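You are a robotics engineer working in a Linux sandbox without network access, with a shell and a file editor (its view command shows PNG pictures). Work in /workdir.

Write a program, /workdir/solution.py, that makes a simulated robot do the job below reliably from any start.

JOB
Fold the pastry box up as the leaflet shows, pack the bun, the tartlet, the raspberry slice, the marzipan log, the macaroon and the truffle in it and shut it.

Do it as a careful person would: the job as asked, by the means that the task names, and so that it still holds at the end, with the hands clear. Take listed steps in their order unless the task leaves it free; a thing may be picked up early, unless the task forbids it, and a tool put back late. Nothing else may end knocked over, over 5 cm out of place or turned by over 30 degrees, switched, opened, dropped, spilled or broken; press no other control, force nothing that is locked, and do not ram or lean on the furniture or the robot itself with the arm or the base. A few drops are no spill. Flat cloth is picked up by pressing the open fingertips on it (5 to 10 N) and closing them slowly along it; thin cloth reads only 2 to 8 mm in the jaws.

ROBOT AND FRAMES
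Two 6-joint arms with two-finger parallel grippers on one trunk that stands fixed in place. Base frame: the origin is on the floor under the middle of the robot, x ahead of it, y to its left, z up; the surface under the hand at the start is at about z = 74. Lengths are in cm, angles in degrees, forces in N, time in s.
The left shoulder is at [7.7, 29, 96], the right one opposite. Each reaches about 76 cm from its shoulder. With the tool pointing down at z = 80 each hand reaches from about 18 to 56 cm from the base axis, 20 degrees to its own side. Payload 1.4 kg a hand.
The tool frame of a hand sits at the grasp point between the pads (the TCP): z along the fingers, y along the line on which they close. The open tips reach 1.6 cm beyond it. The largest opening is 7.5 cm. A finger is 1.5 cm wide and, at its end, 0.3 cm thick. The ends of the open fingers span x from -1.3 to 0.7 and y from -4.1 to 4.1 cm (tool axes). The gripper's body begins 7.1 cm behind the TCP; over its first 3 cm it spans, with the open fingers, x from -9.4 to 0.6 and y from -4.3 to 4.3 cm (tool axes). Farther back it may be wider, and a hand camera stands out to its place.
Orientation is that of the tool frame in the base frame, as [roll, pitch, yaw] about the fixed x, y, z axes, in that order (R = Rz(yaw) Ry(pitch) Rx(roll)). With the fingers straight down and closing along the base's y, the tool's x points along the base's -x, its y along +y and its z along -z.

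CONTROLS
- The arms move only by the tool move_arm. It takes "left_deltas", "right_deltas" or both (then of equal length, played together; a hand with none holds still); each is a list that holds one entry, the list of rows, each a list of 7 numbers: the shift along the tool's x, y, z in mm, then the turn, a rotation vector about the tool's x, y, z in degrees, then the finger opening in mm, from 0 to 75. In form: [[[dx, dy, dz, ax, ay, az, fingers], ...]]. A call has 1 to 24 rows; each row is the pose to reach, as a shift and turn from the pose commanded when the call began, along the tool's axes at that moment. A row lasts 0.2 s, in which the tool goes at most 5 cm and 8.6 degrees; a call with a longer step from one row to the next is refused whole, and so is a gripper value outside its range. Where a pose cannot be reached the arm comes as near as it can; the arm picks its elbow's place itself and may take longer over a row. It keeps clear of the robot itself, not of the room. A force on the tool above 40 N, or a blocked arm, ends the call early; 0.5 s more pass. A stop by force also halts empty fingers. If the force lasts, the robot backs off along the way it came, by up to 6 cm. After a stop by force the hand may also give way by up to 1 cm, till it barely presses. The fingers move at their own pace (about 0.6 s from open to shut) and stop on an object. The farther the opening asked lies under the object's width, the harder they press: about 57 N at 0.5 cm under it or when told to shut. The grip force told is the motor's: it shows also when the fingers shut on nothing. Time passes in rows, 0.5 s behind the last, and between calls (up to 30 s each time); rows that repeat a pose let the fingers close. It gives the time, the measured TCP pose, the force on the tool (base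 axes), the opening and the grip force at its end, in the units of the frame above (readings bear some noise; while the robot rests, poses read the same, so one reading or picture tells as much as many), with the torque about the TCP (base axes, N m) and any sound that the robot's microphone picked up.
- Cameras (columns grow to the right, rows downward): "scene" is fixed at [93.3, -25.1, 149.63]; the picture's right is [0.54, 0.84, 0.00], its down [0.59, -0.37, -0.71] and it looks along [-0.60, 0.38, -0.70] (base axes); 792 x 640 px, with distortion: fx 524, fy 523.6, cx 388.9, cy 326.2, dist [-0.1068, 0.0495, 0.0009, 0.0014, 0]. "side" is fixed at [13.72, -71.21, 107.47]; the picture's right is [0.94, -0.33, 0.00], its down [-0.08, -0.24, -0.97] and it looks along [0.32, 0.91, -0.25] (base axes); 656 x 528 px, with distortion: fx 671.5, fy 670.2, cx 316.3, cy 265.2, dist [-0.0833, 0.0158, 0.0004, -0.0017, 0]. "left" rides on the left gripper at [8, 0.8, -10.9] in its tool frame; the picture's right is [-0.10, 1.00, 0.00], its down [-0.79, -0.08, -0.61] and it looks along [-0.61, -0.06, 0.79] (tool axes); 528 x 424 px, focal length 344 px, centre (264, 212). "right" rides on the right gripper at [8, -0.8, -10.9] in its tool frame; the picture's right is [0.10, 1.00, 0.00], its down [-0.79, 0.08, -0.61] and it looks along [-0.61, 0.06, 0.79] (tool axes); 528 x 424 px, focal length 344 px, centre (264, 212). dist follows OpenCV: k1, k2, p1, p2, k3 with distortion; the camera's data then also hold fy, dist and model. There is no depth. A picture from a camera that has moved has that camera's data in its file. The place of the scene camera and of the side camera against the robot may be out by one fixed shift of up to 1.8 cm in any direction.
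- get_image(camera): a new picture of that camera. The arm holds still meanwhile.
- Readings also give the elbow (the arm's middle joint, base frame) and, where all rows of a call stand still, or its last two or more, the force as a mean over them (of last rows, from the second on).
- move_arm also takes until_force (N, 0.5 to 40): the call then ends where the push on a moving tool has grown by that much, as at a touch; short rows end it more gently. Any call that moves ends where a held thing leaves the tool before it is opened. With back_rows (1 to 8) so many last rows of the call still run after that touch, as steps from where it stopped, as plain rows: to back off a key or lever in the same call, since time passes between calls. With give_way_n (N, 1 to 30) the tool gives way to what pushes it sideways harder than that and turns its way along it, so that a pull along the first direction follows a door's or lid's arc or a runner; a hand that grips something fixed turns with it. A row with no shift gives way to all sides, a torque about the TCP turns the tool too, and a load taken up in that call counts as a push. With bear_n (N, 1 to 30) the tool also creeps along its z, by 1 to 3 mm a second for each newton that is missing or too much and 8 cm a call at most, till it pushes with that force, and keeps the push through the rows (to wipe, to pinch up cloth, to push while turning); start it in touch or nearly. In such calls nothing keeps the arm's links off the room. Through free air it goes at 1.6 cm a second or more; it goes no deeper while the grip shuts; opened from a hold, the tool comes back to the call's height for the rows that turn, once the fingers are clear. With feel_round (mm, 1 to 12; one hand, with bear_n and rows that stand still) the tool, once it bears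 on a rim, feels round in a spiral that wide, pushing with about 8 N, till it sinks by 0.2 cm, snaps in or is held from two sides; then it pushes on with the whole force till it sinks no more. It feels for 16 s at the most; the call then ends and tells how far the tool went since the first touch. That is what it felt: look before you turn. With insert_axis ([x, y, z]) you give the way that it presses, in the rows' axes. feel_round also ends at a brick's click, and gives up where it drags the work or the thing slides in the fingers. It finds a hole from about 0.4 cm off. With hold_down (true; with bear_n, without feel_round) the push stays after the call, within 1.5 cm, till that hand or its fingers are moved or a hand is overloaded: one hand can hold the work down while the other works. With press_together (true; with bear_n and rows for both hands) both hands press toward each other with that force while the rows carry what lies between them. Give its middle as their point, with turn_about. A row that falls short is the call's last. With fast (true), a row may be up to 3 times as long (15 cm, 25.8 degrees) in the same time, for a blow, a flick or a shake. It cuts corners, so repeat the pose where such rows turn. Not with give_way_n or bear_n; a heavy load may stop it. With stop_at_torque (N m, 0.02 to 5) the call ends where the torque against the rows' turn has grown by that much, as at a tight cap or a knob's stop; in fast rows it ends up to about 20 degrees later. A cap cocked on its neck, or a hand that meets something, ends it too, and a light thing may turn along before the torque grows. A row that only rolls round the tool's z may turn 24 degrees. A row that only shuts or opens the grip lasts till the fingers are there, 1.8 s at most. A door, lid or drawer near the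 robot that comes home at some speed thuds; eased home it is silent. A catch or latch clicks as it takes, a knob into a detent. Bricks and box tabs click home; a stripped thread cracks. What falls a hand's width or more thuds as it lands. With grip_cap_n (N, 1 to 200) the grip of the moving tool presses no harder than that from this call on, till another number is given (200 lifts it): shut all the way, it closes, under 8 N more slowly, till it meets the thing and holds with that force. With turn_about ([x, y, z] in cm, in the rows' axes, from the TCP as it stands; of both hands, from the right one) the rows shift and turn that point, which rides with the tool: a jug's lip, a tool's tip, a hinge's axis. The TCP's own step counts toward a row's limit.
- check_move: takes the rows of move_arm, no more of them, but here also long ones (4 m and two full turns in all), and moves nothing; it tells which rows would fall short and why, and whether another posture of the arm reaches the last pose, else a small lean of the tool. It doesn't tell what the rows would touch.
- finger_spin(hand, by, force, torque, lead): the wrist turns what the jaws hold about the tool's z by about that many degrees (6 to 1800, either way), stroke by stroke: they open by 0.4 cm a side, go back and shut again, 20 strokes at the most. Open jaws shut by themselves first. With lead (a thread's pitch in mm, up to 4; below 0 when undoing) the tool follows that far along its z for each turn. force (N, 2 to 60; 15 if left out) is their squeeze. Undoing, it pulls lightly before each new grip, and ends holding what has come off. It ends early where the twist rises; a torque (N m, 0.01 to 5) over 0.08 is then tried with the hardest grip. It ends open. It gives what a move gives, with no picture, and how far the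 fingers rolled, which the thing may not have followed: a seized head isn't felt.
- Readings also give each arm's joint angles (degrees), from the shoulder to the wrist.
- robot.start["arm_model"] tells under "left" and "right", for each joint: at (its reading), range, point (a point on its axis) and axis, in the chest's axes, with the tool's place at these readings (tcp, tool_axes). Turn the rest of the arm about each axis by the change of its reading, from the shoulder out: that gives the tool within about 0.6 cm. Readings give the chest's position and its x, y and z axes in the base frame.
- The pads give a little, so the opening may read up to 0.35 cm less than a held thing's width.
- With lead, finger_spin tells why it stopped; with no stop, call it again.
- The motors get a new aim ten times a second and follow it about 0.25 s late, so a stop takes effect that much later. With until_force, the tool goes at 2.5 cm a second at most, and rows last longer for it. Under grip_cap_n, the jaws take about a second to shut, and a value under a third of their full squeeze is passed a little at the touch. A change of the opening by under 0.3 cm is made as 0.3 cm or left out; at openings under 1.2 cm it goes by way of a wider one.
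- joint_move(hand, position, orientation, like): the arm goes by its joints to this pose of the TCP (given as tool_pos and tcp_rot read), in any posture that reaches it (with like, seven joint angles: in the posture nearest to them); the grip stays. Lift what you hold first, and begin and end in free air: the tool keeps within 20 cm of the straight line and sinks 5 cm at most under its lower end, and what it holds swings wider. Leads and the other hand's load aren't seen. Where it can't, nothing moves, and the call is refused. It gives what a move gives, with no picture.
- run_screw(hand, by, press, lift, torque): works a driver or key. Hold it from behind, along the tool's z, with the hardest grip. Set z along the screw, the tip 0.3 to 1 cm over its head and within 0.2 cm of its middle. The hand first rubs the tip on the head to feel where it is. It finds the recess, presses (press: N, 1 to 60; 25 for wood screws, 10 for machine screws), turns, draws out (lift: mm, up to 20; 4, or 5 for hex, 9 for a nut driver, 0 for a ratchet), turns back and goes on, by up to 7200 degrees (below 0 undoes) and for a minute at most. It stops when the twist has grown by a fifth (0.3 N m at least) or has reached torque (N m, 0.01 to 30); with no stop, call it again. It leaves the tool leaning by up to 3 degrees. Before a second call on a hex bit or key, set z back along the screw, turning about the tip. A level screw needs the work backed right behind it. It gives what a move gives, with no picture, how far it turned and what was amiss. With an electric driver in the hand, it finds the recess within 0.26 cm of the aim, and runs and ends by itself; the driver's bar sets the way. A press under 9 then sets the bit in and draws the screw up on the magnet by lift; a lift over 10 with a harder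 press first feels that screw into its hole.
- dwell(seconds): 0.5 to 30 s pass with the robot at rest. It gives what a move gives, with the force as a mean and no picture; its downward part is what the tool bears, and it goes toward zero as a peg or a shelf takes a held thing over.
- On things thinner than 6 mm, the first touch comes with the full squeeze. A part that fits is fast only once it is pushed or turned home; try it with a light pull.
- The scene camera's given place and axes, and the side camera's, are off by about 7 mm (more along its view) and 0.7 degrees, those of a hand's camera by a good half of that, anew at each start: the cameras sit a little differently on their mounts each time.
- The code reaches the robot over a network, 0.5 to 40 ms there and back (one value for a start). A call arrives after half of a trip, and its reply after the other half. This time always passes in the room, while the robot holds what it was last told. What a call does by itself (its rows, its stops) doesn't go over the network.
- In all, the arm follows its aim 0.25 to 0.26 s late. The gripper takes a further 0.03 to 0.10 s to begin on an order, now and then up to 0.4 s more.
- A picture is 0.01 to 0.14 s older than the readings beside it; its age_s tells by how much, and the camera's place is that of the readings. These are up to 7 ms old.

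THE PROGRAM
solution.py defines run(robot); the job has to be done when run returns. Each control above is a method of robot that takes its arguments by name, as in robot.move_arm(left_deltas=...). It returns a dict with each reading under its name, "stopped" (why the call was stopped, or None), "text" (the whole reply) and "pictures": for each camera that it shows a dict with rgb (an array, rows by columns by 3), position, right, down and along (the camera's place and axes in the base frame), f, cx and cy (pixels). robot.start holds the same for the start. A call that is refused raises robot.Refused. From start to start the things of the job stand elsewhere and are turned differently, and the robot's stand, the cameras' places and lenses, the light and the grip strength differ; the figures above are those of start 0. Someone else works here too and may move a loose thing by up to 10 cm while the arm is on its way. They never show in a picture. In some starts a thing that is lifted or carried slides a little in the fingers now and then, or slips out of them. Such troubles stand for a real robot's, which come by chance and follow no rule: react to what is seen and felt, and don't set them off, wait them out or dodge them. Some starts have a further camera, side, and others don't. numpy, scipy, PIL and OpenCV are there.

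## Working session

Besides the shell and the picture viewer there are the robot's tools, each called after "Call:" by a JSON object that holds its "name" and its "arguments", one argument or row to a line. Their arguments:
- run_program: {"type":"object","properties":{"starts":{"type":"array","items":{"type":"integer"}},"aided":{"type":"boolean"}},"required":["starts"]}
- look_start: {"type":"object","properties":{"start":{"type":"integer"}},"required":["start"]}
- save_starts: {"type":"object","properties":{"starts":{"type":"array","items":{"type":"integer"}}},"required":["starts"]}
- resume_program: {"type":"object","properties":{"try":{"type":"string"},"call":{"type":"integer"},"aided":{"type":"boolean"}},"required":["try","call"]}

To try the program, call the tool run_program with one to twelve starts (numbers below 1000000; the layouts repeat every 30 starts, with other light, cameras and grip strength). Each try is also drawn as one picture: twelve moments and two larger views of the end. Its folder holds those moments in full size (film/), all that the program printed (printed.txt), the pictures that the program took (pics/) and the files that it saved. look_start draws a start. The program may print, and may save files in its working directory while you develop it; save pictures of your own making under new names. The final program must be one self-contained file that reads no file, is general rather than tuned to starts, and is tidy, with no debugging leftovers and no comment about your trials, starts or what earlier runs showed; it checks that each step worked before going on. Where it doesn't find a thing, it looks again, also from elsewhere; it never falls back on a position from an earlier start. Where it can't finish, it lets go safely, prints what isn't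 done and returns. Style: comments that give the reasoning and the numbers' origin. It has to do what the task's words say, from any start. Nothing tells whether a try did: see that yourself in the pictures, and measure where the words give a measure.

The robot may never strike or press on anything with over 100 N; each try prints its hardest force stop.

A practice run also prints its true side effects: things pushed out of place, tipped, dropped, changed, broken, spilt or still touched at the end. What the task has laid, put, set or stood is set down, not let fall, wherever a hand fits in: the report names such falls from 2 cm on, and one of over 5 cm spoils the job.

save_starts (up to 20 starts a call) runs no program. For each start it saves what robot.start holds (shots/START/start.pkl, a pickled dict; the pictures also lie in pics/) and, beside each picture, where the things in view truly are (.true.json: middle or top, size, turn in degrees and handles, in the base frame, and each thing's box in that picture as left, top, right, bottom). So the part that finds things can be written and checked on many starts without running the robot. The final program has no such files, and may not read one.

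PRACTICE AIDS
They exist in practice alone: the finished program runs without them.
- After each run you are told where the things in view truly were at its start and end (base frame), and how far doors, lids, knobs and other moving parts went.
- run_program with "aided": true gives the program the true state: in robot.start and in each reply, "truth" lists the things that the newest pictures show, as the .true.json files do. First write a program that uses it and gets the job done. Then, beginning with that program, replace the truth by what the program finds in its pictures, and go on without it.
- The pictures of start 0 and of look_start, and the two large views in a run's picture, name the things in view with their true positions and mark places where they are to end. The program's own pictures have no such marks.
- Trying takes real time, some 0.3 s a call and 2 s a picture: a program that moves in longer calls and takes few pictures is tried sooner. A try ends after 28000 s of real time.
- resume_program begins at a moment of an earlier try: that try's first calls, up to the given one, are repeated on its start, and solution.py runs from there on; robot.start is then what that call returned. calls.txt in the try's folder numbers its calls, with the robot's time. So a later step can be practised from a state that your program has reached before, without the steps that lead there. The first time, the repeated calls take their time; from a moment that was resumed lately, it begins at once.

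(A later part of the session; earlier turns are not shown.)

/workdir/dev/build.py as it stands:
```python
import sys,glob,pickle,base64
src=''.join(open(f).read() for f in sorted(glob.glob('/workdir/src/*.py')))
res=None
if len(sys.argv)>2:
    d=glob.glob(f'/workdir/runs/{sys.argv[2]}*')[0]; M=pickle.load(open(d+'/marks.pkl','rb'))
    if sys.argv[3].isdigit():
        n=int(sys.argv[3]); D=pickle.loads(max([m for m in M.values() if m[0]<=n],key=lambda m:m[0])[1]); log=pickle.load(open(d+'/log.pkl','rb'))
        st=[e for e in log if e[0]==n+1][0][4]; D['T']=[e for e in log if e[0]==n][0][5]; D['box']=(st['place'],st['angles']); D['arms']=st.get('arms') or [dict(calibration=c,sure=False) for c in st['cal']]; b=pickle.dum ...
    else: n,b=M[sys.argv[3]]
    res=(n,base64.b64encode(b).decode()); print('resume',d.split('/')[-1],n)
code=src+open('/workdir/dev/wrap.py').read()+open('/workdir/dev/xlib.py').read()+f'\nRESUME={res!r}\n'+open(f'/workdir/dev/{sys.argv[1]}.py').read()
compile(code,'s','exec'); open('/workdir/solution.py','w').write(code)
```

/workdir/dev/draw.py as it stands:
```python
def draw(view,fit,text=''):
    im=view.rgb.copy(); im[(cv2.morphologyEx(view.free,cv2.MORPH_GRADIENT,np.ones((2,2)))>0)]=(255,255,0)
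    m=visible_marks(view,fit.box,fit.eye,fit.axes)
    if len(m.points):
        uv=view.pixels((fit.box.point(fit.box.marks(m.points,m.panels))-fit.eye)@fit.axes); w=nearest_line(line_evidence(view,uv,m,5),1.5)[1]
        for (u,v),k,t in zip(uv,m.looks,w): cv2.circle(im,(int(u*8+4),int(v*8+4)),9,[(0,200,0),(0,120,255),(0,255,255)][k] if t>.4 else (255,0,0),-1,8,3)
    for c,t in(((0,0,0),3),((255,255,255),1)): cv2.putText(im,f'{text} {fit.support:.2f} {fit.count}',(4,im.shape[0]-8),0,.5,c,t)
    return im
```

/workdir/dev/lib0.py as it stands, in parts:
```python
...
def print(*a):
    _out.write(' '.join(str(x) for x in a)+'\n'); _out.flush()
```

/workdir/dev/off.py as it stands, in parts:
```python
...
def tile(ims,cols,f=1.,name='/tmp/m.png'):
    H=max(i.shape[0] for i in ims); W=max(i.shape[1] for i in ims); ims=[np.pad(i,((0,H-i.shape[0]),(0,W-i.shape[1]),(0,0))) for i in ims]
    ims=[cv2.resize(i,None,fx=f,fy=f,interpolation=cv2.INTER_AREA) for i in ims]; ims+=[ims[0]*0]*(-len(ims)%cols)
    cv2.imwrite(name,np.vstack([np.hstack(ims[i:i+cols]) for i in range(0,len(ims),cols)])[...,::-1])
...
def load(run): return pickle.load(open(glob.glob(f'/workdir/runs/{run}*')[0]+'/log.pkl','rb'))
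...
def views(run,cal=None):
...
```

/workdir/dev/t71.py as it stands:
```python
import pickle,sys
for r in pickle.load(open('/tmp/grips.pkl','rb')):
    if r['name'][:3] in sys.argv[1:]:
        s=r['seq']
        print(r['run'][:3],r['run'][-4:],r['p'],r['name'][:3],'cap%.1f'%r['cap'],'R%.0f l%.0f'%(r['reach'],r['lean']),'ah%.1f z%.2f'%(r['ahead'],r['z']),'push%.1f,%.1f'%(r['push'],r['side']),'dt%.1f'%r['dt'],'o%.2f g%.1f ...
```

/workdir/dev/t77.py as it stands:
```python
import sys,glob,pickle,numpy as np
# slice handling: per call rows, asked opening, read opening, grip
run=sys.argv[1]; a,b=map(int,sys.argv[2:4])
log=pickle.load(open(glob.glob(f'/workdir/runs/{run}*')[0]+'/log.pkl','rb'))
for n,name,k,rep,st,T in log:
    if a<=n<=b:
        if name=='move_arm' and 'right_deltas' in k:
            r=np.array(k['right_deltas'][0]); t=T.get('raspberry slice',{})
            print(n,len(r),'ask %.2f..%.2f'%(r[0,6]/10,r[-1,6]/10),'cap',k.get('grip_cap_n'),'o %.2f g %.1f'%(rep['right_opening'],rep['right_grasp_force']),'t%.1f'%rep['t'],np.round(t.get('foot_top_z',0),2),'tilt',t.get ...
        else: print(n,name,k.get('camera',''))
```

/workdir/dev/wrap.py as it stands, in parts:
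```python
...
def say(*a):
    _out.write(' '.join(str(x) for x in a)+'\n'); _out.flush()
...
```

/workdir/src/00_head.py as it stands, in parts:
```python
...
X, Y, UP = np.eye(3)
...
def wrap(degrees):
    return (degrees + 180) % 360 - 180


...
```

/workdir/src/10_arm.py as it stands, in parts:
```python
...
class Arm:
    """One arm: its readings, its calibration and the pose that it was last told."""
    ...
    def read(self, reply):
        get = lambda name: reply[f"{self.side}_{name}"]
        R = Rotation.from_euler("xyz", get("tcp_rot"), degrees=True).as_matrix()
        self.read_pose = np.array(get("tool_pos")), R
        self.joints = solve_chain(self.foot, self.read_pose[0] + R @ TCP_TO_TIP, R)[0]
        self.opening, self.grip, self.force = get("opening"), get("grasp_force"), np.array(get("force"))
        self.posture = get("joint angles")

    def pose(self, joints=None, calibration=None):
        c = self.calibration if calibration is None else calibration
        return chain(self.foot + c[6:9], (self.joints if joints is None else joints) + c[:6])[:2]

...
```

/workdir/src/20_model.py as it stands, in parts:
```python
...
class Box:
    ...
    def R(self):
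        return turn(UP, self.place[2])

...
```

```bash
cd /workdir; python dev/t77.py 116_start4022 694 708; echo; python dev/t77.py 116_start4036 712 735; python dev/t70.py 116 101 099; python dev/t71.py ras
```

```text
694 4 ask 5.44..5.44 cap None o 5.49 g 0.1 t1718.6 [74.8 76.6] tilt 0 
695 2 ask 5.44..5.44 cap None o 5.49 g 0.0 t1719.5 [74.8 76.6] tilt 0 
696 2 ask 5.44..5.44 cap None o 5.49 g 0.1 t1720.5 [74.8 76.6] tilt 0 
697 2 ask 5.44..5.44 cap None o 5.49 g 0.2 t1721.4 [74.8 76.6] tilt 0 
698 4 ask 5.44..5.44 cap None o 5.49 g 0.0 t1722.8 [74.8 76.6] tilt 0 
699 1 ask 0.00..0.00 cap 2 o 3.02 g 2.3 t1725.2 [74.8 76.6] tilt 0 
700 21 ask 2.88..2.88 cap None o 3.04 g 2.7 t1729.9 [80.3 82.2] tilt 1 
701 7 ask 0.00..0.00 cap None o 3.04 g 3.0 t1731.9 [80.3 82.1] tilt 1 
702 get_image scene
703 7 ask 2.90..2.90 cap None o 2.99 g 11.0 t1734.1 [74.3 76.1] tilt 0 
704 4 ask 3.70..3.70 cap None o 3.69 g 0.1 t1736.7 [74.3 76.1] tilt 0 
705 7 ask 3.70..3.70 cap None o 3.69 g 0.1 t1738.7 [74.3 76.1] tilt 0 
706 1 ask 0.00..0.00 cap None o 0.00 g 0.0 t1741.4 [74.3 76.1] tilt 0 
707 20 ask 0.00..7.50 cap 200 o 7.49 g 0.0 t1746.0 [74.3 76.1] tilt 0 
708 get_image right

712 4 ask 5.43..5.43 cap None o 5.48 g 0.0 t1722.9 [74.8 76.6] tilt 0 
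713 4 ask 5.43..5.43 cap None o 5.48 g 0.1 t1724.2 [74.8 76.6] tilt 0 
714 2 ask 5.43..5.43 cap None o 5.48 g 0.0 t1725.2 [74.8 76.6] tilt 0 
715 2 ask 5.43..5.43 cap None o 5.48 g 0.2 t1726.1 [74.8 76.6] tilt 0 
716 2 ask 5.43..5.43 cap None o 5.48 g 0.1 t1727.1 [74.8 76.6] tilt 0 
717 4 ask 5.43..5.43 cap None o 5.48 g 0.0 t1728.4 [74.8 76.6] tilt 0 
718 1 ask 0.00..0.00 cap 2 o 3.10 g 2.8 t1730.8 [74.8 76.6] tilt 0 
719 23 ask 2.96..2.96 cap None o 2.96 g 1.8 t1735.8 [76.8 81.7] tilt 39 stopped in row 21 (right hand): the held thing left the tool; the comm
720 7 ask 0.00..0.00 cap None o 2.96 g 1.8 t1737.8 [76.8 81.7] tilt 39 
721 22 ask 2.82..2.82 cap None o 2.87 g 0.1 t1740.1 [74.3 76.1] tilt 180 stopped in row 6 (right hand): the held thing left the tool; the comma
722 13 ask 4.87..7.50 cap 200 o 7.48 g 0.0 t1743.4 [74.3 76.1] tilt 180 
723 3 ask 7.50..7.50 cap None o 7.48 g 0.0 t1744.7 [74.3 76.1] tilt 180 
724 joint_move 
725 10 ask 7.50..7.50 cap 200 o 7.48 g 0.1 t1748.0 [74.3 76.1] tilt 180 
726 get_image right
727 24 ask 7.50..0.00 cap 200 o 0.00 g 40.7 t1753.6 [74.3 76.1] tilt 180 
728 4 ask 0.00..0.00 cap 200 o 0.00 g 41.2 t1755.0 [74.3 76.1] tilt 180 
729 get_image scene
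730 24 ask 0.00..7.50 cap 200 o 7.45 g 0.1 t1760.7 [74.3 76.1] tilt 180 
731 20 ask 7.50..7.50 cap 200 o 7.45 g 0.0 t1765.3 [74.3 76.1] tilt 180 
732 get_image right
733 24 ask 7.50..7.50 cap 200 o 7.45 g 0.1 t1770.9 [74.3 76.1] tilt 180 
734 19 ask 7.50..7.50 cap 200 o 7.45 g 0.0 t1775.3 [74.3 76.1] tilt 180 
735 get_image right
099 2012 731 ras cap2.0 R42 l22 ah1.0 z0.31 push0.0,0.0 dt2.9 o2.61 g5.7 | 2.61/5.3 t0 2.61/5.9 t0 F61
099 2014 803 ras cap2.0 R49 l22 ah-1.4 z-0.12 push0.0,-0.2 dt2.7 o2.69 g5.3 | 2.69/4.5 t0 2.69/4.1 t1 F55
099 2018 695 ras cap2.0 R48 l22 ah-0.8 z0.27 push0.0,-0.1 dt2.3 o2.81 g10.3 | 2.67/5.0 t0 2.67/5.1 t0 F52
099 2019 726 ras cap2.0 R31 l22 ah-0.9 z0.38 push0.0,-0.2 dt2.6 o2.69 g4.2 | 2.69/4.6 t2 2.69/4.7 t1 F55
099 2026 741 ras cap2.0 R32 l22 ah-1.9 z0.35 push-0.0,-0.1 dt2.3 o2.85 g2.4 | 2.85/2.4 t1 2.85/2.4 t1 F53
099 2028 759 ras cap2.0 R25 l22 ah-1.4 z0.32 push-0.0,-0.2 dt2.5 o2.75 g3.9 | 2.75/3.1 t8 2.75/3.8 t6 F51
099 2030 893 ras cap2.0 R37 l22 ah-1.5 z0.31 push0.1,0.1 dt3.0 o2.59 g5.9 | 2.59/6.4 t6 2.59/6.4 t0 F58
099 2032 746 ras cap2.0 R38 l22 ah0.3 z0.37 push0.0,-0.2 dt2.3 o2.70 g4.5 | 2.70/3.6 t11 2.70/3.7 t7 F54
099 2032 777 ras cap2.0 R38 l22 ah0.2 z0.38 push-0.0,-0.1 dt2.3 o2.70 g6.0 | 2.66/4.5 t11 2.66/5.1 t7 F54
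099 2033 681 ras cap2.0 R37 l22 ah-0.1 z0.29 push0.0,0.0 dt2.1 o2.72 g7.0 | 2.67/4.3 t0 2.67/5.0 t0 F60
099 2036 740 ras cap2.0 R41 l22 ah0.8 z0.33 push0.0,0.0 dt2.3 o2.94 g1.5 | 2.94/1.6 t0 2.94/1.7 t0 F51
099 2039 735 ras cap2.0 R27 l22 ah1.0 z0.45 push-0.4,0.0 dt4.0 o2.68 g4.3 | 2.72/4.2 t1 2.72/4.8 t1 F59
101 3004 696 ras cap2.0 R50 l22 ah-2.9 z0.48 push0.1,-0.1 dt2.4 o2.92 g1.0 | 2.92/1.8 t1 2.92/1.4 t1 F55
101 3006 662 ras cap2.0 R51 l22 ah-1.7 z0.37 push-0.1,-0.1 dt2.3 o2.92 g1.2 | 2.92/1.3 t1 2.92/1.9 t1 F53
101 3012 777 ras cap2.0 R38 l22 ah-0.6 z0.33 push0.0,-0.1 dt2.9 o2.60 g5.8 | 2.60/6.3 t5 2.60/5.9 t1 F60
101 3017 805 ras cap2.0 R42 l22 ah0.6 z0.40 push-0.0,-0.2 dt2.3 o2.81 g4.7 | 2.76/3.1 t5 2.76/3.2 t2 F54
101 3019 761 ras cap2.0 R42 l22 ah1.1 z0.46 push0.0,0.0 dt2.2 o2.76 g7.9 | 2.69/4.4 t1 2.69/4.0 t0 F54
101 3027 808 ras cap2.0 R51 l22 ah-0.1 z0.30 push0.0,-0.1 dt2.1 o2.86 g6.3 | 2.70/4.6 t4 2.70/4.3 t1 F54
116 4022 699 ras cap2.0 R40 l22 ah-0.7 z0.07 push0.0,-0.1 dt2.4 o3.02 g2.3 | 3.04/2.7 t1 3.04/3.0 t1 F60
116 4027 693 ras cap2.0 R46 l22 ah1.0 z0.02 push0.1,-0.0 dt2.4 o2.94 g1.7 | 2.94/1.5 t9 2.94/1.2 t7 F53
116 4036 718 ras cap2.0 R32 l22 ah-1.3 z-0.13 push0.0,0.0 dt2.4 o3.10 g2.8 | 2.96/1.8! t39 2.96/1.8 t39 F54
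116 4038 783 ras cap2.0 R26 l22 ah-0.0 z-0.05 push-0.0,-0.1 dt2.3 o2.79 g7.7 | 2.70/4.0 t8 2.70/4.0 t6 F51
116 4039 864 ras cap2.0 R40 l22 ah-1.3 z0.18 push0.0,0.0 dt2.4 o2.92 g1.5 | 2.92/0.9 t1 2.92/1.2 t1 F54
```

```bash
cd /workdir; cat > dev/t78.py <<'E'
exec(open('/workdir/dev/off.py').read())
for r in pickle.load(open('/tmp/grips.pkl','rb')):
    if r['name'][:3]!='ras' or r['run'][:3]!='116': continue
    log=load(r['run']); E={e[0]:e for e in log}; p=r['p']; s=''
    for n in (p-1,p,p+1):
        a=Arm('right',E[n][3]); a.calibration=E[n][4]['cal'][1]; tip,R=a.pose(); t=E[n][5]['raspberry slice']
        y=R[:,1]; s+=' | off %.1f roll %.1f o%.2f g%.1f f%s'%(wrap(2*(np.degrees(np.arctan2(y[1],y[0]))-90-t['yaw']))/2,np.degrees(np.arcsin(y[2])),a.opening,a.grip,a.force.round(0))
    print(r['run'],s)
print(t)
E
python dev/t78.py; ls runs/116_start4022; ls runs/116_start4022/pics | tail -30; sed -n 1,40p src/60_pastry.py
```

```text
116_start4022  | off 0.8 roll -0.3 o5.49 g0.0 f[ 1. -0.  0.] | off 0.8 roll 0.0 o3.02 g2.3 f[-1. -0.  1.] | off 0.9 roll 0.0 o3.04 g2.7 f[ -8. -11.  -1.]
116_start4027  | off 0.0 roll -0.1 o5.40 g0.0 f[3. 0. 1.] | off 0.2 roll -0.1 o2.94 g1.7 f[2. 1. 0.] | off 0.8 roll -1.5 o2.94 g1.5 f[-8. -6. -0.]
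116_start4036  | off 0.1 roll -0.1 o5.48 g0.0 f[-0. -0.  1.] | off 0.1 roll 0.0 o3.10 g2.8 f[-1.  0.  0.] | off -0.3 roll 0.3 o2.96 g1.8 f[1. 0. 0.]
116_start4038  | off 0.6 roll 0.2 o5.51 g0.0 f[-0. -2.  3.] | off 0.5 roll 0.1 o2.79 g7.7 f[-3. -1.  3.] | off 0.1 roll -1.3 o2.70 g4.0 f[-4. -3.  0.]
116_start4039  | off -0.4 roll -0.2 o5.41 g0.1 f[-2. -2.  1.] | off 0.5 roll -0.0 o2.92 g1.5 f[-3.  0. -0.] | off 0.2 roll 0.1 o2.92 g0.9 f[-4. -5. -1.]
{'name': 'raspberry slice', 'centre': [35.0, 13.7, 81.1], 'size': [5.4, 3.2, 1.8], 'yaw': 91.0, 'tilt': 1, 'foot_top_z': [80.1, 82.0]}
calls.txt
film
film.png
grips.pkl
log.pkl
marks.pkl
out.txt
pics
printed.txt
solution.py
809_scene.json
809_scene.png
810_right.json
810_right.png
816_right.json
816_right.png
818_right.json
818_right.png
821_right.json
821_right.png
832_scene.json
832_scene.png
833_right.json
833_right.png
839_right.json
839_right.png
841_scene.json
841_scene.png
843_right.json
843_right.png
848_left.json
848_left.png
866_left.json
866_left.png
869_left.json
869_left.png
871_left.json
871_left.png
874_left.json
874_left.png
# ------------------------------------------------------------------------------------ the pastries

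def circle(radius, z, step=20):
    return np.array([(radius * cos(a), radius * sin(a), z) for a in range(0, 360, step)])


# A pastry has points that span its shape, patches of points with the colours that they may show, and
# points round it, all from the middle of its foot with x along it.  A colour is log brightness (less
# the board's), log(red / green) and log(green / blue).
Pastry = namedtuple("Pastry", "width slot shape patches ring")


def round_pastry(slot, profile, colours, *patches):
    radius, top = np.max(profile, 0)
    skin = np.r_[circle(0.55 * radius, top - 0.15, 45), circle(0.82 * radius, 1.5, 30)]
    return Pastry(2 * radius, slot, np.concatenate([circle(*ring) for ring in profile]), [(skin, colours), *patches],
                  circle(radius + 0.5, 0, 24))


def long_pastry(slot, section, colours, ends):
    """5.4 cm long, with the given cross section."""
    half, top = section.max(0)[:2]
    across, upper = np.array([-0.7, -0.25, 0.25, 0.7]) * half, np.unique(section[section[:, 1] > 0.4 * top], axis=0)
    rows = lambda *xs: np.array([(x, y, np.interp(y, *upper.T[:2])) for x in xs for y in across])
    ring = np.r_[grid((-2.2, -1.1, 0, 1.1, 2.2), (-half - 0.55, half + 0.55), [0]), grid((-3.3, 3.3), (-1, 0, 1), [0])]
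    return Pastry(2 * half, slot, np.array([(x, y, z) for x in (-2.7, 2.7) for y, z, _ in section]),
                  [(rows(-1.3, -0.45, 0.45, 1.3), colours), (rows(-2.4, -2, 2, 2.4), ends)], ring)


# Second colours are those in shade or in glare.
CRUST, ICING, CUSTARD = [(.42, .28, .58), (0, .3, .7)], [(.8, .05, .08)], [(.55, .15, 1.2), (.75, .1, .65)]
PINK, GREEN, ALMOND = [(.85, .3, -.07), (.9, .17, -.03)], [(.58, -.15, .49)], [(.62, .15, .33)]
CHOCOLATE, GLAZE = [(-.25, .29, .28)], [(-.35, .31, .32), (.25, .07, .1)]
# The slots leave a finger's room between the pastries, and keep them clear of the lid's wings and flap.
PASTRIES = {
    "bun": round_pastry((-4.3, 3), [(2.2, 0), (2.5, .5), (2.4, 1.2), (1.7, 1.8), (.9, 2)], CRUST,
                        (circle(0.35, 2, 60), ICING)),
    "tartlet": round_pastry((-4.3, -3.1), [(2.1, 0), (2.5, 1.6)], CUSTARD),
    "raspberry slice": long_pastry((0.9, -3), grid((-1.6, 1.6), (0, 1.8), [0]), PINK, PINK),
    "marzipan log": long_pastry((0.6, 3.4), (circle(1, 0, 30) + Y) * [1.3, 1.1, 0], GREEN, GLAZE),
```

```bash
cd /workdir; cat dev/x15.py; cat dev/build2.py; python - <<'E'
exec(open('/workdir/dev/off.py').read())
ims=[]
for run in ('116_start4022','116_start4036'):
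    for n,c,v,b,arm in views(run):
        if c=='right' and ((run[-2:]=='22' and 686<=n<=694) or (run[-2:]=='36' and 705<=n<=712)):
            ims.append(v.rgb if hasattr(v,'rgb') else None); print(run,n)
log=load('116_start4022'); ims=[e[3]['pictures']['right']['rgb'] for e in log if e[1]=='get_image' and e[2]['camera']=='right' and 686<=e[0]<=708]
tile(ims,2,1.3)
E
```

```text
def main(job):
    r=job.robot; job.pastries=job.left_out(); arm=job.right; r.verbose=False
    for name in ('raspberry slice','tartlet','marzipan log','bun'):
        for _ in range(3):
            try:
                place=job.locate(name,everywhere=True); w,take,put=choose_grip(job,name,place); place=pick_up(job,name,take); break
            except Trouble as e: say('>>',e); job.retreat()
        at=lambda o,up=0: grip_step(place,*take,o,up); W=PASTRIES[name].width
        trials=[(2,0,.1),(2,0,.1),(2,0,.2),(3.5,0,.1),(3.5,0,.1),(3.5,0,.05),(2,2.75,None),(3.5,2.75,None),(3.5,2.85,None),(200,2.85,None),(3.5,2.75,None)] if 'slice' in name else [(2,0,.1),(3.5,0,.1),(2,0,.2)]
        for cap,first,less in trials:
            job.move(arm,[at(W+1.6)]*4); job.move(arm,[at(first)],grip_cap_n=cap); out=[(arm.opening,arm.grip)]
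            hold=first if less is None else arm.opening-less
            for steps in ([at(hold)]*3,[at(hold,3),at(hold,1.2)]*4,[at(hold,3),at(hold,1.2)]*4,[at(hold,0)]*2):
                try: job.move(arm,steps,0.3,carrying=True)
                except Trouble as e: say('>>',e)
                out.append((arm.opening,arm.grip)+(round(r.T[name]['foot_top_z'][0]-74.8,1),))
            say('>> X',name[:4],cap,first,less,*out)
        job.move(arm,[at(W+1.6)]*4+[at(W+1.6,5)])
# build2.py exp run:call ... : several resumes in one file, chosen by the clock
import sys,glob,pickle,base64
src=''.join(open(f).read() for f in sorted(glob.glob('/workdir/src/*.py')))
R={}
for a in sys.argv[2:]:
    run,n=a.split(':'); d=glob.glob(f'/workdir/runs/{run}*')[0]; M=pickle.load(open(d+'/marks.pkl','rb')); log=pickle.load(open(d+'/log.pkl','rb'))
    if not n.isdigit(): n,b=M[n]
    else:
        n=int(n); D=pickle.loads(max([m for m in M.values() if m[0]<=n],key=lambda m:m[0])[1])
        st=[e for e in log if e[0]==n+1][0][4]; D['T']=[e for e in log if e[0]==n][0][5]; D['box']=(st['place'],st['angles']); D['arms']=st['arms']; b=pickle.dumps(D)
    rep=[e for e in log if e[0]<=n and 'left_tool_pos' in e[3]][-1]
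    R[tuple(rep[3]['left_tool_pos'])+tuple(rep[3]['right_tool_pos'])]=(n,base64.b64encode(b).decode()); print('resume',d.split('/')[-1],n,rep[0],[e[1] for e in log if e[0]==n])
code=src+open('/workdir/dev/wrap.py').read()+open('/workdir/dev/xlib.py').read()+f'\nRESUMES={R!r}\n'+'''
_run=run
def run(robot):
    global RESUME
    p=np.r_[robot.start['left_tool_pos'],robot.start['right_tool_pos']]; RESUME=RESUMES[min(RESUMES,key=lambda k:abs(p-k).sum())]; _run(robot)
'''+open(f'/workdir/dev/{sys.argv[1]}.py').read()
compile(code,'s','exec'); open('/workdir/solution.py','w').write(code)
116_start4022 687
116_start4022 691
116_start4036 705
116_start4036 707
116_start4036 710
```

View /tmp/m.png

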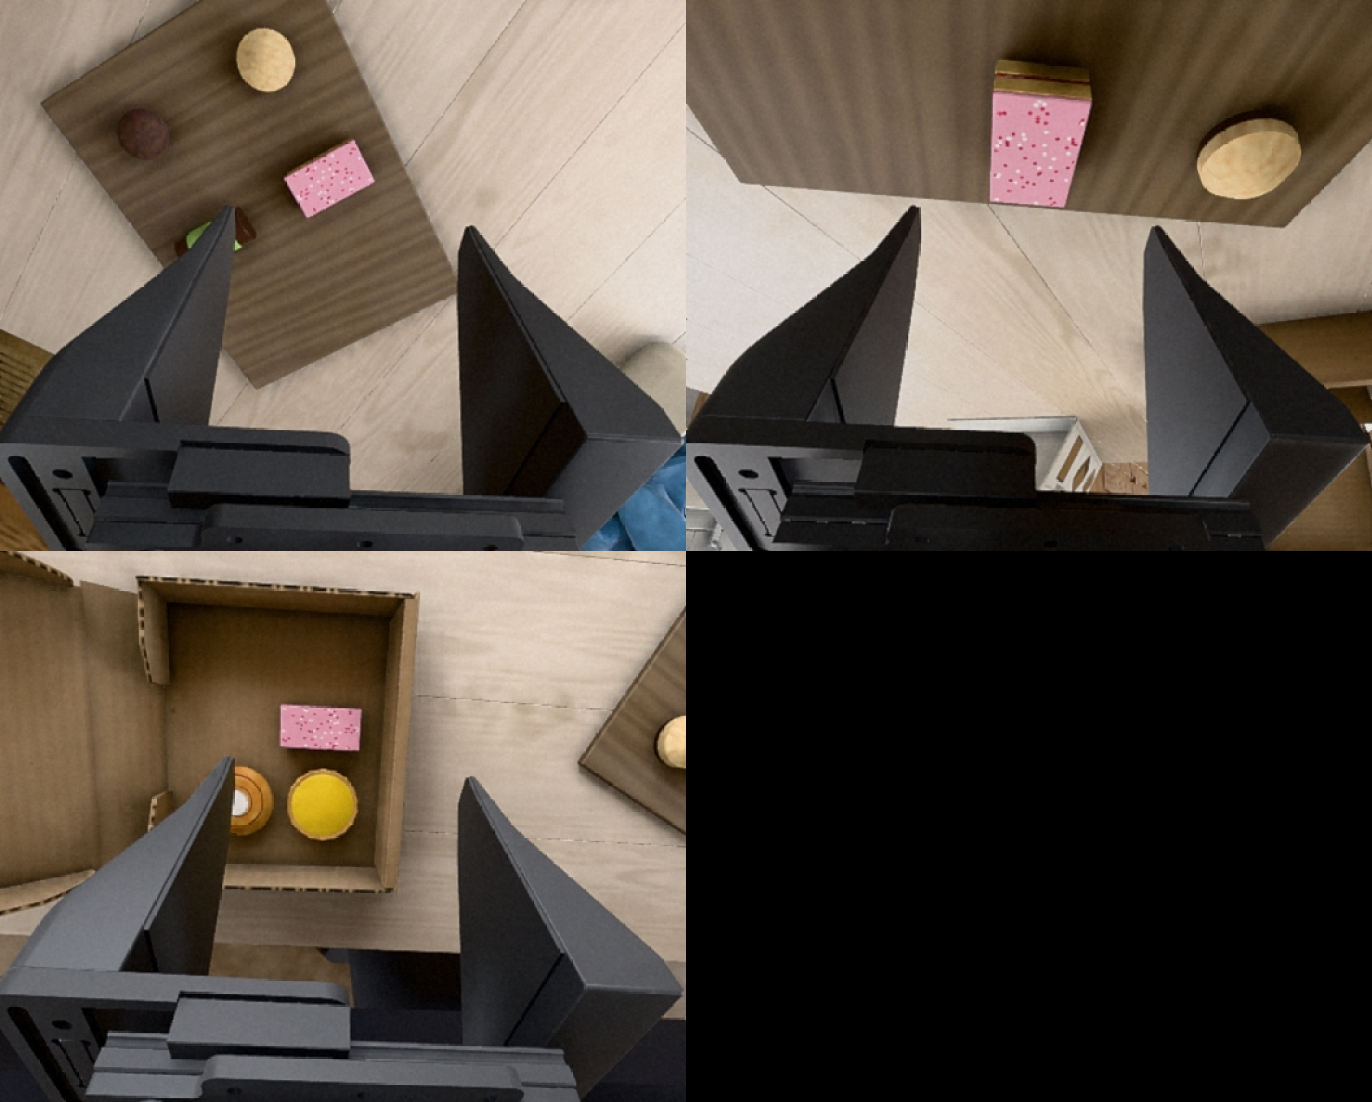

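```bash
cd /workdir; for f in $(grep -l ">> X" runs/*/out.txt); do echo $f; grep -B4 ">> X rasp" $f | grep -E ">> X|>> stopped|NOTE" | cut -c1-150; done; python dev/t71.py tar mar mac tru | grep "^116" | cut -c1-140
```

```text
runs/095_start77/out.txt
runs/097_start2018/out.txt
>> X rasp 2 0 0.1 (2.67, 5.1) (2.67, 5.3, 0.0) (2.67, 4.3, 1.5) (2.67, 4.8, 1.5) (2.67, 4.4, 0.1)
>> X rasp 2 0 0.1 (2.9, 2.2) (2.9, 1.6, 0.0) (2.9, 1.8, 1.6) (2.9, 1.6, 1.5) (2.9, 2.0, 0.1)
>> X rasp 2 0 0.2 (2.74, 6.3) (2.71, 4.0, 0.0) (2.71, 4.2, 1.6) (2.71, 4.1, 1.5) (2.71, 4.0, 0.0)
>> X rasp 3.5 0 0.1 (2.64, 5.9) (2.64, 5.3, 0.0) (2.64, 5.3, 1.5) (2.64, 5.6, 1.6) (2.64, 5.2, 0.1)
   NOTE 683 stopped in row 1 (right hand): the held thing left the tool; the commanded pose is now the measured one
>> stopped in row 1 (right hand): the held thing left the tool; the commanded pose is now the measured one
>> X rasp 3.5 0 0.1 (2.97, 2.2) (2.94, 2.9, 0.0) (2.9, 1.7, 1.5) (2.9, 1.5, 1.5) (2.9, 2.0, 0.1)
>> X rasp 3.5 0 0.05 (2.61, 5.6) (2.61, 6.0, 0.0) (2.61, 6.0, 1.5) (2.61, 6.1, 1.5) (2.61, 5.5, 0.0)
>> X rasp 2 2.75 None (2.94, 1.0) (2.94, 1.2, 0.0) (2.94, 1.7, 1.5) (2.94, 1.8, 1.5) (2.94, 1.5, 0.1)
   NOTE 700 stopped in row 1 (right hand): the held thing left the tool; the commanded pose is now the measured one
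>> X rasp 3.5 2.75 None (2.67, 4.9) (2.67, 5.2, 0.0) (2.67, 4.7, 1.4) (2.67, 4.2, 1.5) (2.67, 4.7, 0.0)
   NOTE 707 stopped in row 1 (right hand): the held thing left the tool; the commanded pose is now the measured one
>> X rasp 3.5 2.85 None (2.9, 2.0) (2.9, 1.9, 0.0) (2.9, 2.0, 1.5) (2.9, 2.3, 1.4) (2.9, 2.1, 0.0)
   NOTE 714 stopped in row 1 (right hand): the held thing left the tool; the commanded pose is now the measured one
>> X rasp 200 2.85 None (2.74, 3.4) (2.74, 3.6, 0.0) (2.74, 4.0, 1.6) (2.74, 4.0, 1.7) (2.74, 3.4, 0.1)
   NOTE 721 stopped in row 1 (right hand): the held thing left the tool; the commanded pose is now the measured one
>> X rasp 3.5 2.75 None (2.67, 5.0) (2.67, 5.2, 0.0) (2.64, 4.7, 1.5) (2.64, 5.4, 1.3) (2.64, 5.3, 0.0)
116 4022 643 tar cap2.0 R40 l22 ah-1.2 z0.11 push-0.0,-0.1 dt2.4 o4.76 g3.8 | 4.76/4.4 t2 4.76/4.5 t2 F60
116 4022 676 tar cap2.0 R40 l22 ah-1.1 z0.11 push-0.0,-0.1 dt2.4 o4.76 g3.9 | 4.76/4.6 t2 4.76/4.2 t2 F60
116 4022 722 mar cap2.0 R33 l26 ah-1.0 z0.21 push-0.0,-0.2 dt2.3 o2.47 g4.6 | 2.47/5.0 t1 2.47/4.7 t1 F60
116 4022 744 mac cap2.0 R35 l34 ah-0.8 z0.18 push-0.1,-0.1 dt2.3 o3.59 g4.9 | 3.59/4.9 t1 3.59/4.9 t1 F60
116 4022 767 tru cap2.0 R27 l34 ah-1.0 z0.17 push-0.1,-0.2 dt2.3 o3.15 g2.9 | 3.15/2.9 t1 3.15/2.9 t1 F60
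116 4027 637 tar cap2.0 R57 l22 ah-0.2 z0.00 push0.1,-0.1 dt2.3 o4.79 g4.5 | 4.79/4.7 t2 4.79/3.6 t1 F53
116 4027 670 tar cap2.0 R57 l22 ah-0.2 z0.10 push0.0,0.0 dt2.4 o4.79 g4.4 | 4.79/4.3 t2 4.79/4.4 t1 F53
116 4027 720 mar cap2.0 R49 l26 ah0.9 z-0.04 push-0.0,-0.1 dt2.3 o2.49 g4.6 | 2.49/4.8 t7 2.49/5.3 t2 F53
116 4027 743 mac cap2.0 R38 l34 ah-0.3 z0.16 push-0.0,-0.1 dt2.1 o3.64 g3.4 | 3.64/3.2 t2 3.64/3.1 t1 F53
116 4027 768 tru cap2.0 R42 l34 ah-0.3 z-0.04 push-0.0,-0.1 dt2.3 o3.08 g4.8 | 3.08/5.3 t2 3.08/5.8 t1 F53
116 4036 697 tar cap2.0 R37 l22 ah-0.8 z0.09 push0.0,-0.1 dt2.4 o4.78 g4.7 | 4.78/3.9 t1 4.78/4.2 t0 F54
116 4038 763 tar cap2.0 R17 l-22 ah-0.3 z0.30 push0.0,0.0 dt2.3 o4.74 g4.4 | 4.74/4.1 t31 4.74/4.3 t28 F51
116 4038 806 mar cap2.0 R25 l26 ah-0.2 z-0.03 push0.0,0.0 dt2.8 o2.47 g6.1 | 2.47/6.3 t1 2.47/6.6 t2 F51
116 4038 828 mac cap2.0 R34 l34 ah0.1 z0.04 push-0.0,-0.2 dt2.3 o3.59 g4.4 | 3.59/3.8 t2 3.59/3.8 t1 F51
116 4038 850 tru cap2.0 R34 l34 ah0.2 z0.01 push0.1,-0.1 dt2.3 o3.08 g5.6 | 3.08/5.9 t1 3.08/5.8 t1 F51
116 4039 840 tar cap2.0 R36 l22 ah-0.9 z0.16 push-0.0,-0.1 dt2.3 o4.78 g3.9 | 4.78/4.4 t1 4.78/4.1 t1 F54
116 4039 887 mar cap2.0 R43 l26 ah-1.1 z0.14 push0.0,0.0 dt2.1 o2.48 g4.3 | 2.48/4.2 t1 2.48/5.3 t1 F54
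116 4039 910 mac cap2.0 R49 l34 ah-0.8 z0.23 push0.0,0.0 dt2.4 o3.59 g4.2 | 3.57/3.7 t5 3.55/3.4 t4 F54
116 4039 930 tru cap2.0 R51 l34 ah-0.8 z0.41 push-0.0,-0.1 dt2.2 o3.15 g3.1 | 3.15/3.0 t2 3.15/2.7 t1 F54
```

```bash
cd /workdir; cat > /workdir/solution.py <<'E'
import numpy as np
def run(robot):
    def g(o,n=3,**k):
        r=robot.move_arm(right_deltas=[[[0,0,0,0,0,0,10*o]]*n],**k); return '%.2f/%.1f%s'%(r['right_opening'],r['right_grasp_force'],'!' if r['stopped'] else '')
    for cap in (200,5):
        for n in (1,3):
            out=[]
            for pre in (3.2,3.3,3.4,3.5,3.7,4.0,4.4,5.4):
                g(5.4,3,grip_cap_n=200); a=g(pre,n); b=g(2.85,n,grip_cap_n=cap); c=g(2.85,2); out.append(f'{pre}:{a[:4]}>{b[:4]}>{c[:4]}')
            print(cap,n,*out)
    g(5.4,3,grip_cap_n=200); print([g(o) for o in (3.5,3.4,3.3,3.2,3.1,3.0,2.9,2.8,2.7,2.6,2.7,2.8,2.9,3.0)])
E
```

```text
(no output)
```

Call:
{"name": "run_program", "arguments": {
  "starts": [4022,4036],
  "aided": true
}}

```text
start 4022: the program ran to its end; ended at 167 s after 143 calls; force stops 0; side effects: none; picture: runs/117_start4022/film.png
truly, at the start (base frame, cm): pastry box middle [42.6, 13.8, 74.1], turned -84.0 degrees; bun middle [51.2, -19.1, 75.8], turned -117.0 degrees; pastry box inside top [42.8, 13.8, 74.3], turned -84.0 degrees; tartlet middle [46.8, -27.6, 75.6], turned -117.0 degrees; raspberry slice middle [43.6, -15.2, 75.7], turned -117.0 degrees; marzipan log middle [39.2, -23.7, 75.9], turned -117.0 degrees; macaroon middle [36.0, -11.3, 75.9], turned -117.0 degrees; truffle middle [31.7, -19.8, 75.9], turned -117.0 degrees; pastry box right front ear middle [33.2, 1.1, 74.1], turned to -0.0 degrees (shut 90.0, open 0.0); pastry box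 inner wall middle [26.7, 12.0, 74.1], turned to 0.0 degrees (shut 90.0, open 0.0); pastry box wall top middle [29.4, 12.3, 74.1], turned to -0.0 degrees (shut 90.0, open 0.0); pastry box front wall middle [32.1, 12.6, 74.1], turned to -0.0 degrees (shut 90.0, open 0.0); pastry box right side middle [43.9, 2.3, 74.1], turned to 0.0 degrees (shut 90.0, open 0.0); pastry box left front ear middle [30.6, 24.1, 74.1], turned to -0.0 degrees (shut 90.0, open 0.0); pastry box left side middle [41.3, 25.3, 74.1], turned to 0.0 degrees (shut 90.0, open 0.0); pastry box right back ear middle [54.4, 3.5, 74.1], turned to 0.0 degrees (shut 90.0, open 0.0)
truly, at the end (base frame, cm): pastry box middle [42.6, 13.8, 74.1], turned -84.0 degrees; bun middle [51.2, -19.1, 75.8], turned -117.0 degrees; pastry box inside top [42.8, 13.8, 74.3], turned -84.0 degrees; tartlet middle [46.8, -27.6, 75.6], turned -117.0 degrees; raspberry slice middle [43.6, -15.2, 75.7], turned -117.0 degrees; marzipan log middle [39.2, -23.7, 75.9], turned -117.0 degrees; macaroon middle [36.0, -11.3, 75.9], turned -117.0 degrees; truffle middle [31.7, -19.8, 75.9], turned -117.0 degrees; pastry box right front ear middle [33.2, 1.1, 74.1], turned to -0.0 degrees (shut 90.0, open 0.0); pastry box inner wall middle [26.7, 12.0, 74.1], turned to 0.0 degrees (shut 90.0, open 0.0); pastry box wall top middle [29.4, 12.3, 74.1], turned to -0.0 degrees (shut 90.0, open 0.0); pastry box front wall middle [32.1, 12.6, 74.1], turned to -0.0 degrees (shut 90.0, open 0.0); pastry box right side middle [43.9, 2.3, 74.1], turned to 0.0 degrees (shut 90.0, open 0.0); pastry box left front ear middle [30.6, 24.1, 74.1], turned to -0.0 degrees (shut 90.0, open 0.0); pastry box left side middle [41.3, 25.3, 74.1], turned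 to 0.0 degrees (shut 90.0, open 0.0); pastry box right back ear middle [54.4, 3.5, 74.1], turned to 0.0 degrees (shut 90.0, open 0.0)
truly, parts that move: pastry box right front ear turns from 90 (shut) to 0 (open) degrees: -0 at the start, -0 to -0 on the way, -0 at the end; pastry box inner wall turns from 90 (shut) to 0 (open) degrees: 0 at the start, 0 to 0 on the way, 0 at the end; pastry box wall top turns from 90 (shut) to 0 (open) degrees: -0 at the start, -0 to -0 on the way, -0 at the end; pastry box front wall turns from 90 (shut) to 0 (open) degrees: -0 at the start, -0 to -0 on the way, -0 at the end; pastry box right side turns from 90 (shut) to 0 (open) degrees: 0 at the start, 0 to 0 on the way, 0 at the end; pastry box left front ear turns from 90 (shut) to 0 (open) degrees: -0 at the start, -0 to -0 on the way, -0 at the end; pastry box left side turns from 90 (shut) to 0 (open) degrees: 0 at the start, 0 to 0 on the way, 0 at the end; pastry box right back ear turns from 90 (shut) to 0 (open) degrees: 0 at the start, 0 to 0 on the way, 0 at the end
200 1 3.2:3.20>2.91>2.91 3.3:3.30>2.91>2.91 3.4:3.41>2.91>2.91 3.5:3.51>2.91>2.91 3.7:3.69>2.91>2.91 4.0:4.00>2.91>2.91 4.4:4.39>2.91>2.91 5.4:5.41>2.91>2.91
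200 3 3.2:3.20>2.91>2.91 3.3:3.30>2.91>2.91 3.4:3.41>2.91>2.91 3.5:3.51>2.91>2.91 3.7:3.69>2.91>2.91 4.0:4.00>2.91>2.91 4.4:4.39>2.91>2.91 5.4:5.41>2.91>2.91
5 1 3.2:3.20>2.81>2.81 3.3:3.30>2.70>2.70 3.4:3.41>2.70>2.70 3.5:3.51>2.91>2.91 3.7:3.69>2.70>2.70 4.0:4.00>2.70>2.70 4.4:4.39>2.94>2.94 5.4:5.43>2.73>2.73
5 3 3.2:3.25>2.83>2.83 3.3:3.33>2.76>2.76 3.4:3.35>2.76>2.76 3.5:3.56>2.86>2.86 3.7:3.64>2.94>2.94 4.0:3.95>2.94>2.94 4.4:4.45>2.94>2.94 5.4:5.36>2.86>2.86
['3.46/0.1', '3.46/0.1', '3.46/0.0', '3.17/0.0', '3.17/0.0', '3.17/0.1', '2.86/0.1', '2.86/0.1', '2.86/0.1', '2.55/0.1', '2.55/0.0', '2.86/0.0', '2.86/0.1', '2.86/0.1']

start 4036: the program ran to its end; ended at 166 s after 143 calls; force stops 0; side effects: none; picture: runs/117_start4036/film.png
truly, at the start (base frame, cm): pastry box middle [35.6, 22.9, 74.1], turned 8.0 degrees; bun middle [30.2, -14.2, 75.8], turned 59.0 degrees; pastry box inside top [35.5, 23.1, 74.3], turned 8.0 degrees; tartlet middle [35.1, -6.0, 75.6], turned 59.0 degrees; raspberry slice middle [37.5, -18.6, 75.7], turned 59.0 degrees; marzipan log middle [42.4, -10.3, 75.9], turned 59.0 degrees; macaroon middle [44.8, -22.9, 75.9], turned 59.0 degrees; truffle middle [49.7, -14.7, 75.9], turned 59.0 degrees; pastry box left front ear middle [25.6, 10.6, 74.1], turned to -0.0 degrees (shut 90.0, open 0.0); pastry box wall top middle [37.4, 9.7, 74.1], turned to -0.0 degrees (shut 90.0, open 0.0); pastry box inner wall middle [37.8, 7.0, 74.1], turned to -0.0 degrees (shut 90.0, open 0.0); pastry box front wall middle [37.1, 12.4, 74.1], turned to -0.0 degrees (shut 90.0, open 0.0); pastry box left side middle [24.1, 21.3, 74.1], turned to 0.0 degrees (shut 90.0, open 0.0); pastry board middle [40.0, -14.5, 74.4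], turned 59.0 degrees; pastry box right front ear middle [48.5, 13.9, 74.1], turned to -0.0 degrees (shut 90.0, open 0.0); pastry box left back ear middle [22.7, 31.7, 74.1], turned to 0.0 degrees (shut 90.0, open 0.0)
truly, at the end (base frame, cm): pastry box middle [35.6, 22.9, 74.1], turned 8.0 degrees; bun middle [30.2, -14.2, 75.8], turned 59.0 degrees; pastry box inside top [35.5, 23.1, 74.3], turned 8.0 degrees; tartlet middle [35.1, -6.0, 75.6], turned 59.0 degrees; raspberry slice middle [37.5, -18.6, 75.7], turned 59.0 degrees; marzipan log middle [42.4, -10.3, 75.9], turned 59.0 degrees; macaroon middle [44.8, -22.9, 75.9], turned 59.0 degrees; truffle middle [49.7, -14.7, 75.9], turned 59.0 degrees; pastry box left front ear middle [25.6, 10.6, 74.1], turned to -0.0 degrees (shut 90.0, open 0.0); pastry box wall top middle [37.4, 9.7, 74.1], turned to -0.0 degrees (shut 90.0, open 0.0); pastry box inner wall middle [37.8, 7.0, 74.1], turned to -0.0 degrees (shut 90.0, open 0.0); pastry box front wall middle [37.1, 12.4, 74.1], turned to -0.0 degrees (shut 90.0, open 0.0); pastry box left side middle [24.1, 21.3, 74.1], turned to 0.0 degrees (shut 90.0, open 0.0); pastry board middle [40.0, -14.5, 74.4], turned 59.0 degrees; pastry box right front ear middle [48.5, 13.9, 74.1], turned to -0.0 degrees (shut 90.0, open 0.0); pastry box left back ear middle [22.7, 31.7, 74.1], turned to 0.0 degrees (shut 90.0, open 0.0)
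truly, parts that move: pastry box left front ear turns from 90 (shut) to 0 (open) degrees: -0 at the start, -0 to -0 on the way, -0 at the end; pastry box wall top turns from 90 (shut) to 0 (open) degrees: -0 at the start, -0 to -0 on the way, -0 at the end; pastry box inner wall turns from 90 (shut) to 0 (open) degrees: -0 at the start, -0 to -0 on the way, -0 at the end; pastry box front wall turns from 90 (shut) to 0 (open) degrees: -0 at the start, -0 to -0 on the way, -0 at the end; pastry box left side turns from 90 (shut) to 0 (open) degrees: 0 at the start, 0 to 0 on the way, 0 at the end; pastry box right front ear turns from 90 (shut) to 0 (open) degrees: -0 at the start, -0 to -0 on the way, -0 at the end; pastry box left back ear turns from 90 (shut) to 0 (open) degrees: 0 at the start, 0 to 0 on the way, 0 at the end
200 1 3.2:3.19>2.90>2.90 3.3:3.31>2.90>2.90 3.4:3.39>2.90>2.90 3.5:3.51>2.90>2.90 3.7:3.71>2.90>2.90 4.0:4.00>2.90>2.90 4.4:4.41>2.90>2.90 5.4:5.39>2.90>2.90
200 3 3.2:3.19>2.90>2.90 3.3:3.31>2.90>2.90 3.4:3.39>2.90>2.90 3.5:3.51>2.90>2.90 3.7:3.71>2.90>2.90 4.0:4.00>2.90>2.90 4.4:4.41>2.90>2.90 5.4:5.39>2.90>2.90
5 1 3.2:3.19>2.81>2.81 3.3:3.31>2.90>2.90 3.4:3.39>2.70>2.70 3.5:3.51>2.81>2.81 3.7:3.71>2.70>2.70 4.0:4.00>2.70>2.70 4.4:4.41>2.81>2.81 5.4:5.39>2.90>2.90
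5 3 3.2:3.19>2.81>2.81 3.3:3.31>2.70>2.70 3.4:3.42>2.70>2.70 3.5:3.51>2.81>2.81 3.7:3.71>2.70>2.70 4.0:4.00>2.70>2.70 4.4:4.41>2.81>2.81 5.4:5.42>2.90>2.90
['3.51/0.0', '3.51/0.0', '3.22/0.0', '3.22/0.1', '3.22/0.0', '2.90/0.0', '2.90/0.1', '2.90/0.0', '2.61/0.0', '2.61/0.1', '2.61/0.1', '2.90/0.1', '2.90/0.1', '2.90/0.1']
```

```bash
cd /workdir; cat > dev/x16.py <<'E'
def main(job):
    r=job.robot; arm=job.right; r.verbose=False; up=arm.read_pose[1].T@UP
    def g(o,h=0,n=1,**k):
        rep=r.move_arm(right_deltas=[[[*(10*h*up*(i+1)/n),0,0,0,10*o] for i in range(n)]],**k); arm.read(rep)
        return '%.2f/%.1f%s'%(arm.opening,arm.grip,'!' if rep['stopped'] else '')
    def trial(tag,close):
        out=close(); hold=lambda: arm.opening-.14
        out+=[g(hold(),2,4),g(hold(),0,3),'t%d'%r.T['raspberry slice']['tilt'],g(hold(),-2,5),g(hold(),0,2)]; g(4.6,0,3,grip_cap_n=200); say('>> X',tag,*out)
    for h in (0,.4):
        g(5.44 if h==0 else 4.6,h,2)
        for _ in range(5): trial(f'h{h} cap2',lambda:[g(0,grip_cap_n=2)])
    g(4.6,-.4,2)
    for n in (1,3,1,3): trial(f'pos n{n}',lambda:[g(3.4,0,2),g(2.8,0,n)])
    for n in (1,3): trial(f'pos2 n{n}',lambda:[g(3.1,0,n),g(2.8,0,n)])
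E
python dev/build.py x16 116_start4022 698
```

```text
resume 116_start4022 698
```

Call:
{"name": "resume_program", "arguments": {
  "try": "116_start4022",
  "call": 698,
  "aided": true
}}

```text
start 4022: the program ran to its end; ended at 1862 s after 105 calls; force stops 0; side effects: gift slice broken; picture: runs/118_start4022/film.png
truly, at the start (base frame, cm): pastry box middle [42.6, 13.8, 74.1], turned -84.0 degrees; bun middle [51.2, -19.1, 75.8], turned -117.0 degrees; pastry box inside top [42.8, 13.8, 74.3], turned -84.0 degrees; tartlet middle [46.8, -27.6, 75.6], turned -117.0 degrees; raspberry slice middle [43.6, -15.2, 75.7], turned -117.0 degrees; marzipan log middle [39.2, -23.7, 75.9], turned -117.0 degrees; macaroon middle [36.0, -11.3, 75.9], turned -117.0 degrees; truffle middle [31.7, -19.8, 75.9], turned -117.0 degrees; pastry box right front ear middle [33.2, 1.1, 74.1], turned to -0.0 degrees (shut 90.0, open 0.0); pastry box inner wall middle [26.7, 12.0, 74.1], turned to 0.0 degrees (shut 90.0, open 0.0); pastry box wall top middle [29.4, 12.3, 74.1], turned to -0.0 degrees (shut 90.0, open 0.0); pastry box front wall middle [32.1, 12.6, 74.1], turned to -0.0 degrees (shut 90.0, open 0.0); pastry box right side middle [43.9, 2.3, 74.1], turned to 0.0 degrees (shut 90.0, open 0.0); pastry box left front ear middle [30.6, 24.1, 74.1], turned to -0.0 degrees (shut 90.0, open 0.0); pastry box left side middle [41.3, 25.3, 74.1], turned to 0.0 degrees (shut 90.0, open 0.0); pastry box right back ear middle [54.4, 3.5, 74.1], turned to 0.0 degrees (shut 90.0, open 0.0)
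truly, at the end (base frame, cm): pastry box middle [33.9, 17.7, 74.1], turned 1.0 degrees; bun middle [29.7, 20.5, 75.3], turned -36.0 degrees; pastry box inside top [33.9, 17.9, 74.3], turned 1.0 degrees; tartlet middle [29.9, 14.5, 75.1], turned -27.0 degrees; raspberry slice middle [44.0, -14.9, 75.7], turned -117.0 degrees; marzipan log middle [39.3, -23.7, 75.9], turned -117.0 degrees; macaroon middle [36.1, -11.3, 75.9], turned -117.0 degrees; truffle middle [31.7, -19.8, 75.9], turned -117.0 degrees; pastry board middle [41.5, -19.4, 74.4], turned -117.0 degrees; pastry box lid flap middle [33.5, 37.8, 90.8], turned to 78.4 degrees (shut 90.0, open 0.0); pastry box left lid wing middle [24.9, 32.8, 84.8], turned to 91.7 degrees (shut 90.0, open 0.0); pastry box lid middle [33.6, 34.2, 83.4], turned to 7.4 degrees (shut 90.0, open 0.0); pastry box right lid wing middle [42.2, 33.2, 84.8], turned to 92.5 degrees (shut 90.0, open 0.0); pastry box right front ear middle [40.3, 10.0, 76.5], turned to 89.6 degrees (shut 90.0, open 0.0); pastry box front wall middle [34.1, 9.5, 76.6], turned to 89.5 degrees (shut 90.0, open 0.0); pastry box wall top middle [34.1, 9.9, 79.0], turned to 81.0 degrees (shut 90.0, open 0.0)
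truly, parts that move: pastry box right front ear turns from 90 (shut) to 0 (open) degrees: -0 at the start, -9.5 to 149.1 on the way, 89.6 at the end; pastry box inner wall turns from 90 (shut) to 0 (open) degrees: 0 at the start, -3.1 to 109 on the way, 98.1 at the end; pastry box wall top turns from 90 (shut) to 0 (open) degrees: -0 at the start, -0.2 to 107.1 on the way, 81 at the end; pastry box front wall turns from 90 (shut) to 0 (open) degrees: -0 at the start, -3.4 to 91.6 on the way, 89.5 at the end; pastry box right side turns from 90 (shut) to 0 (open) degrees: 0 at the start, 0 to 139.1 on the way, 90.5 at the end; pastry box left front ear turns from 90 (shut) to 0 (open) degrees: -0 at the start, -2.9 to 148.9 on the way, 89.6 at the end; pastry box left side turns from 90 (shut) to 0 (open) degrees: 0 at the start, 0 to 136.6 on the way, 89.1 at the end; pastry box right back ear turns from 90 (shut) to 0 (open) degrees: 0 at the start, -9.4 to 152.4 on the way, 90 at the end
```

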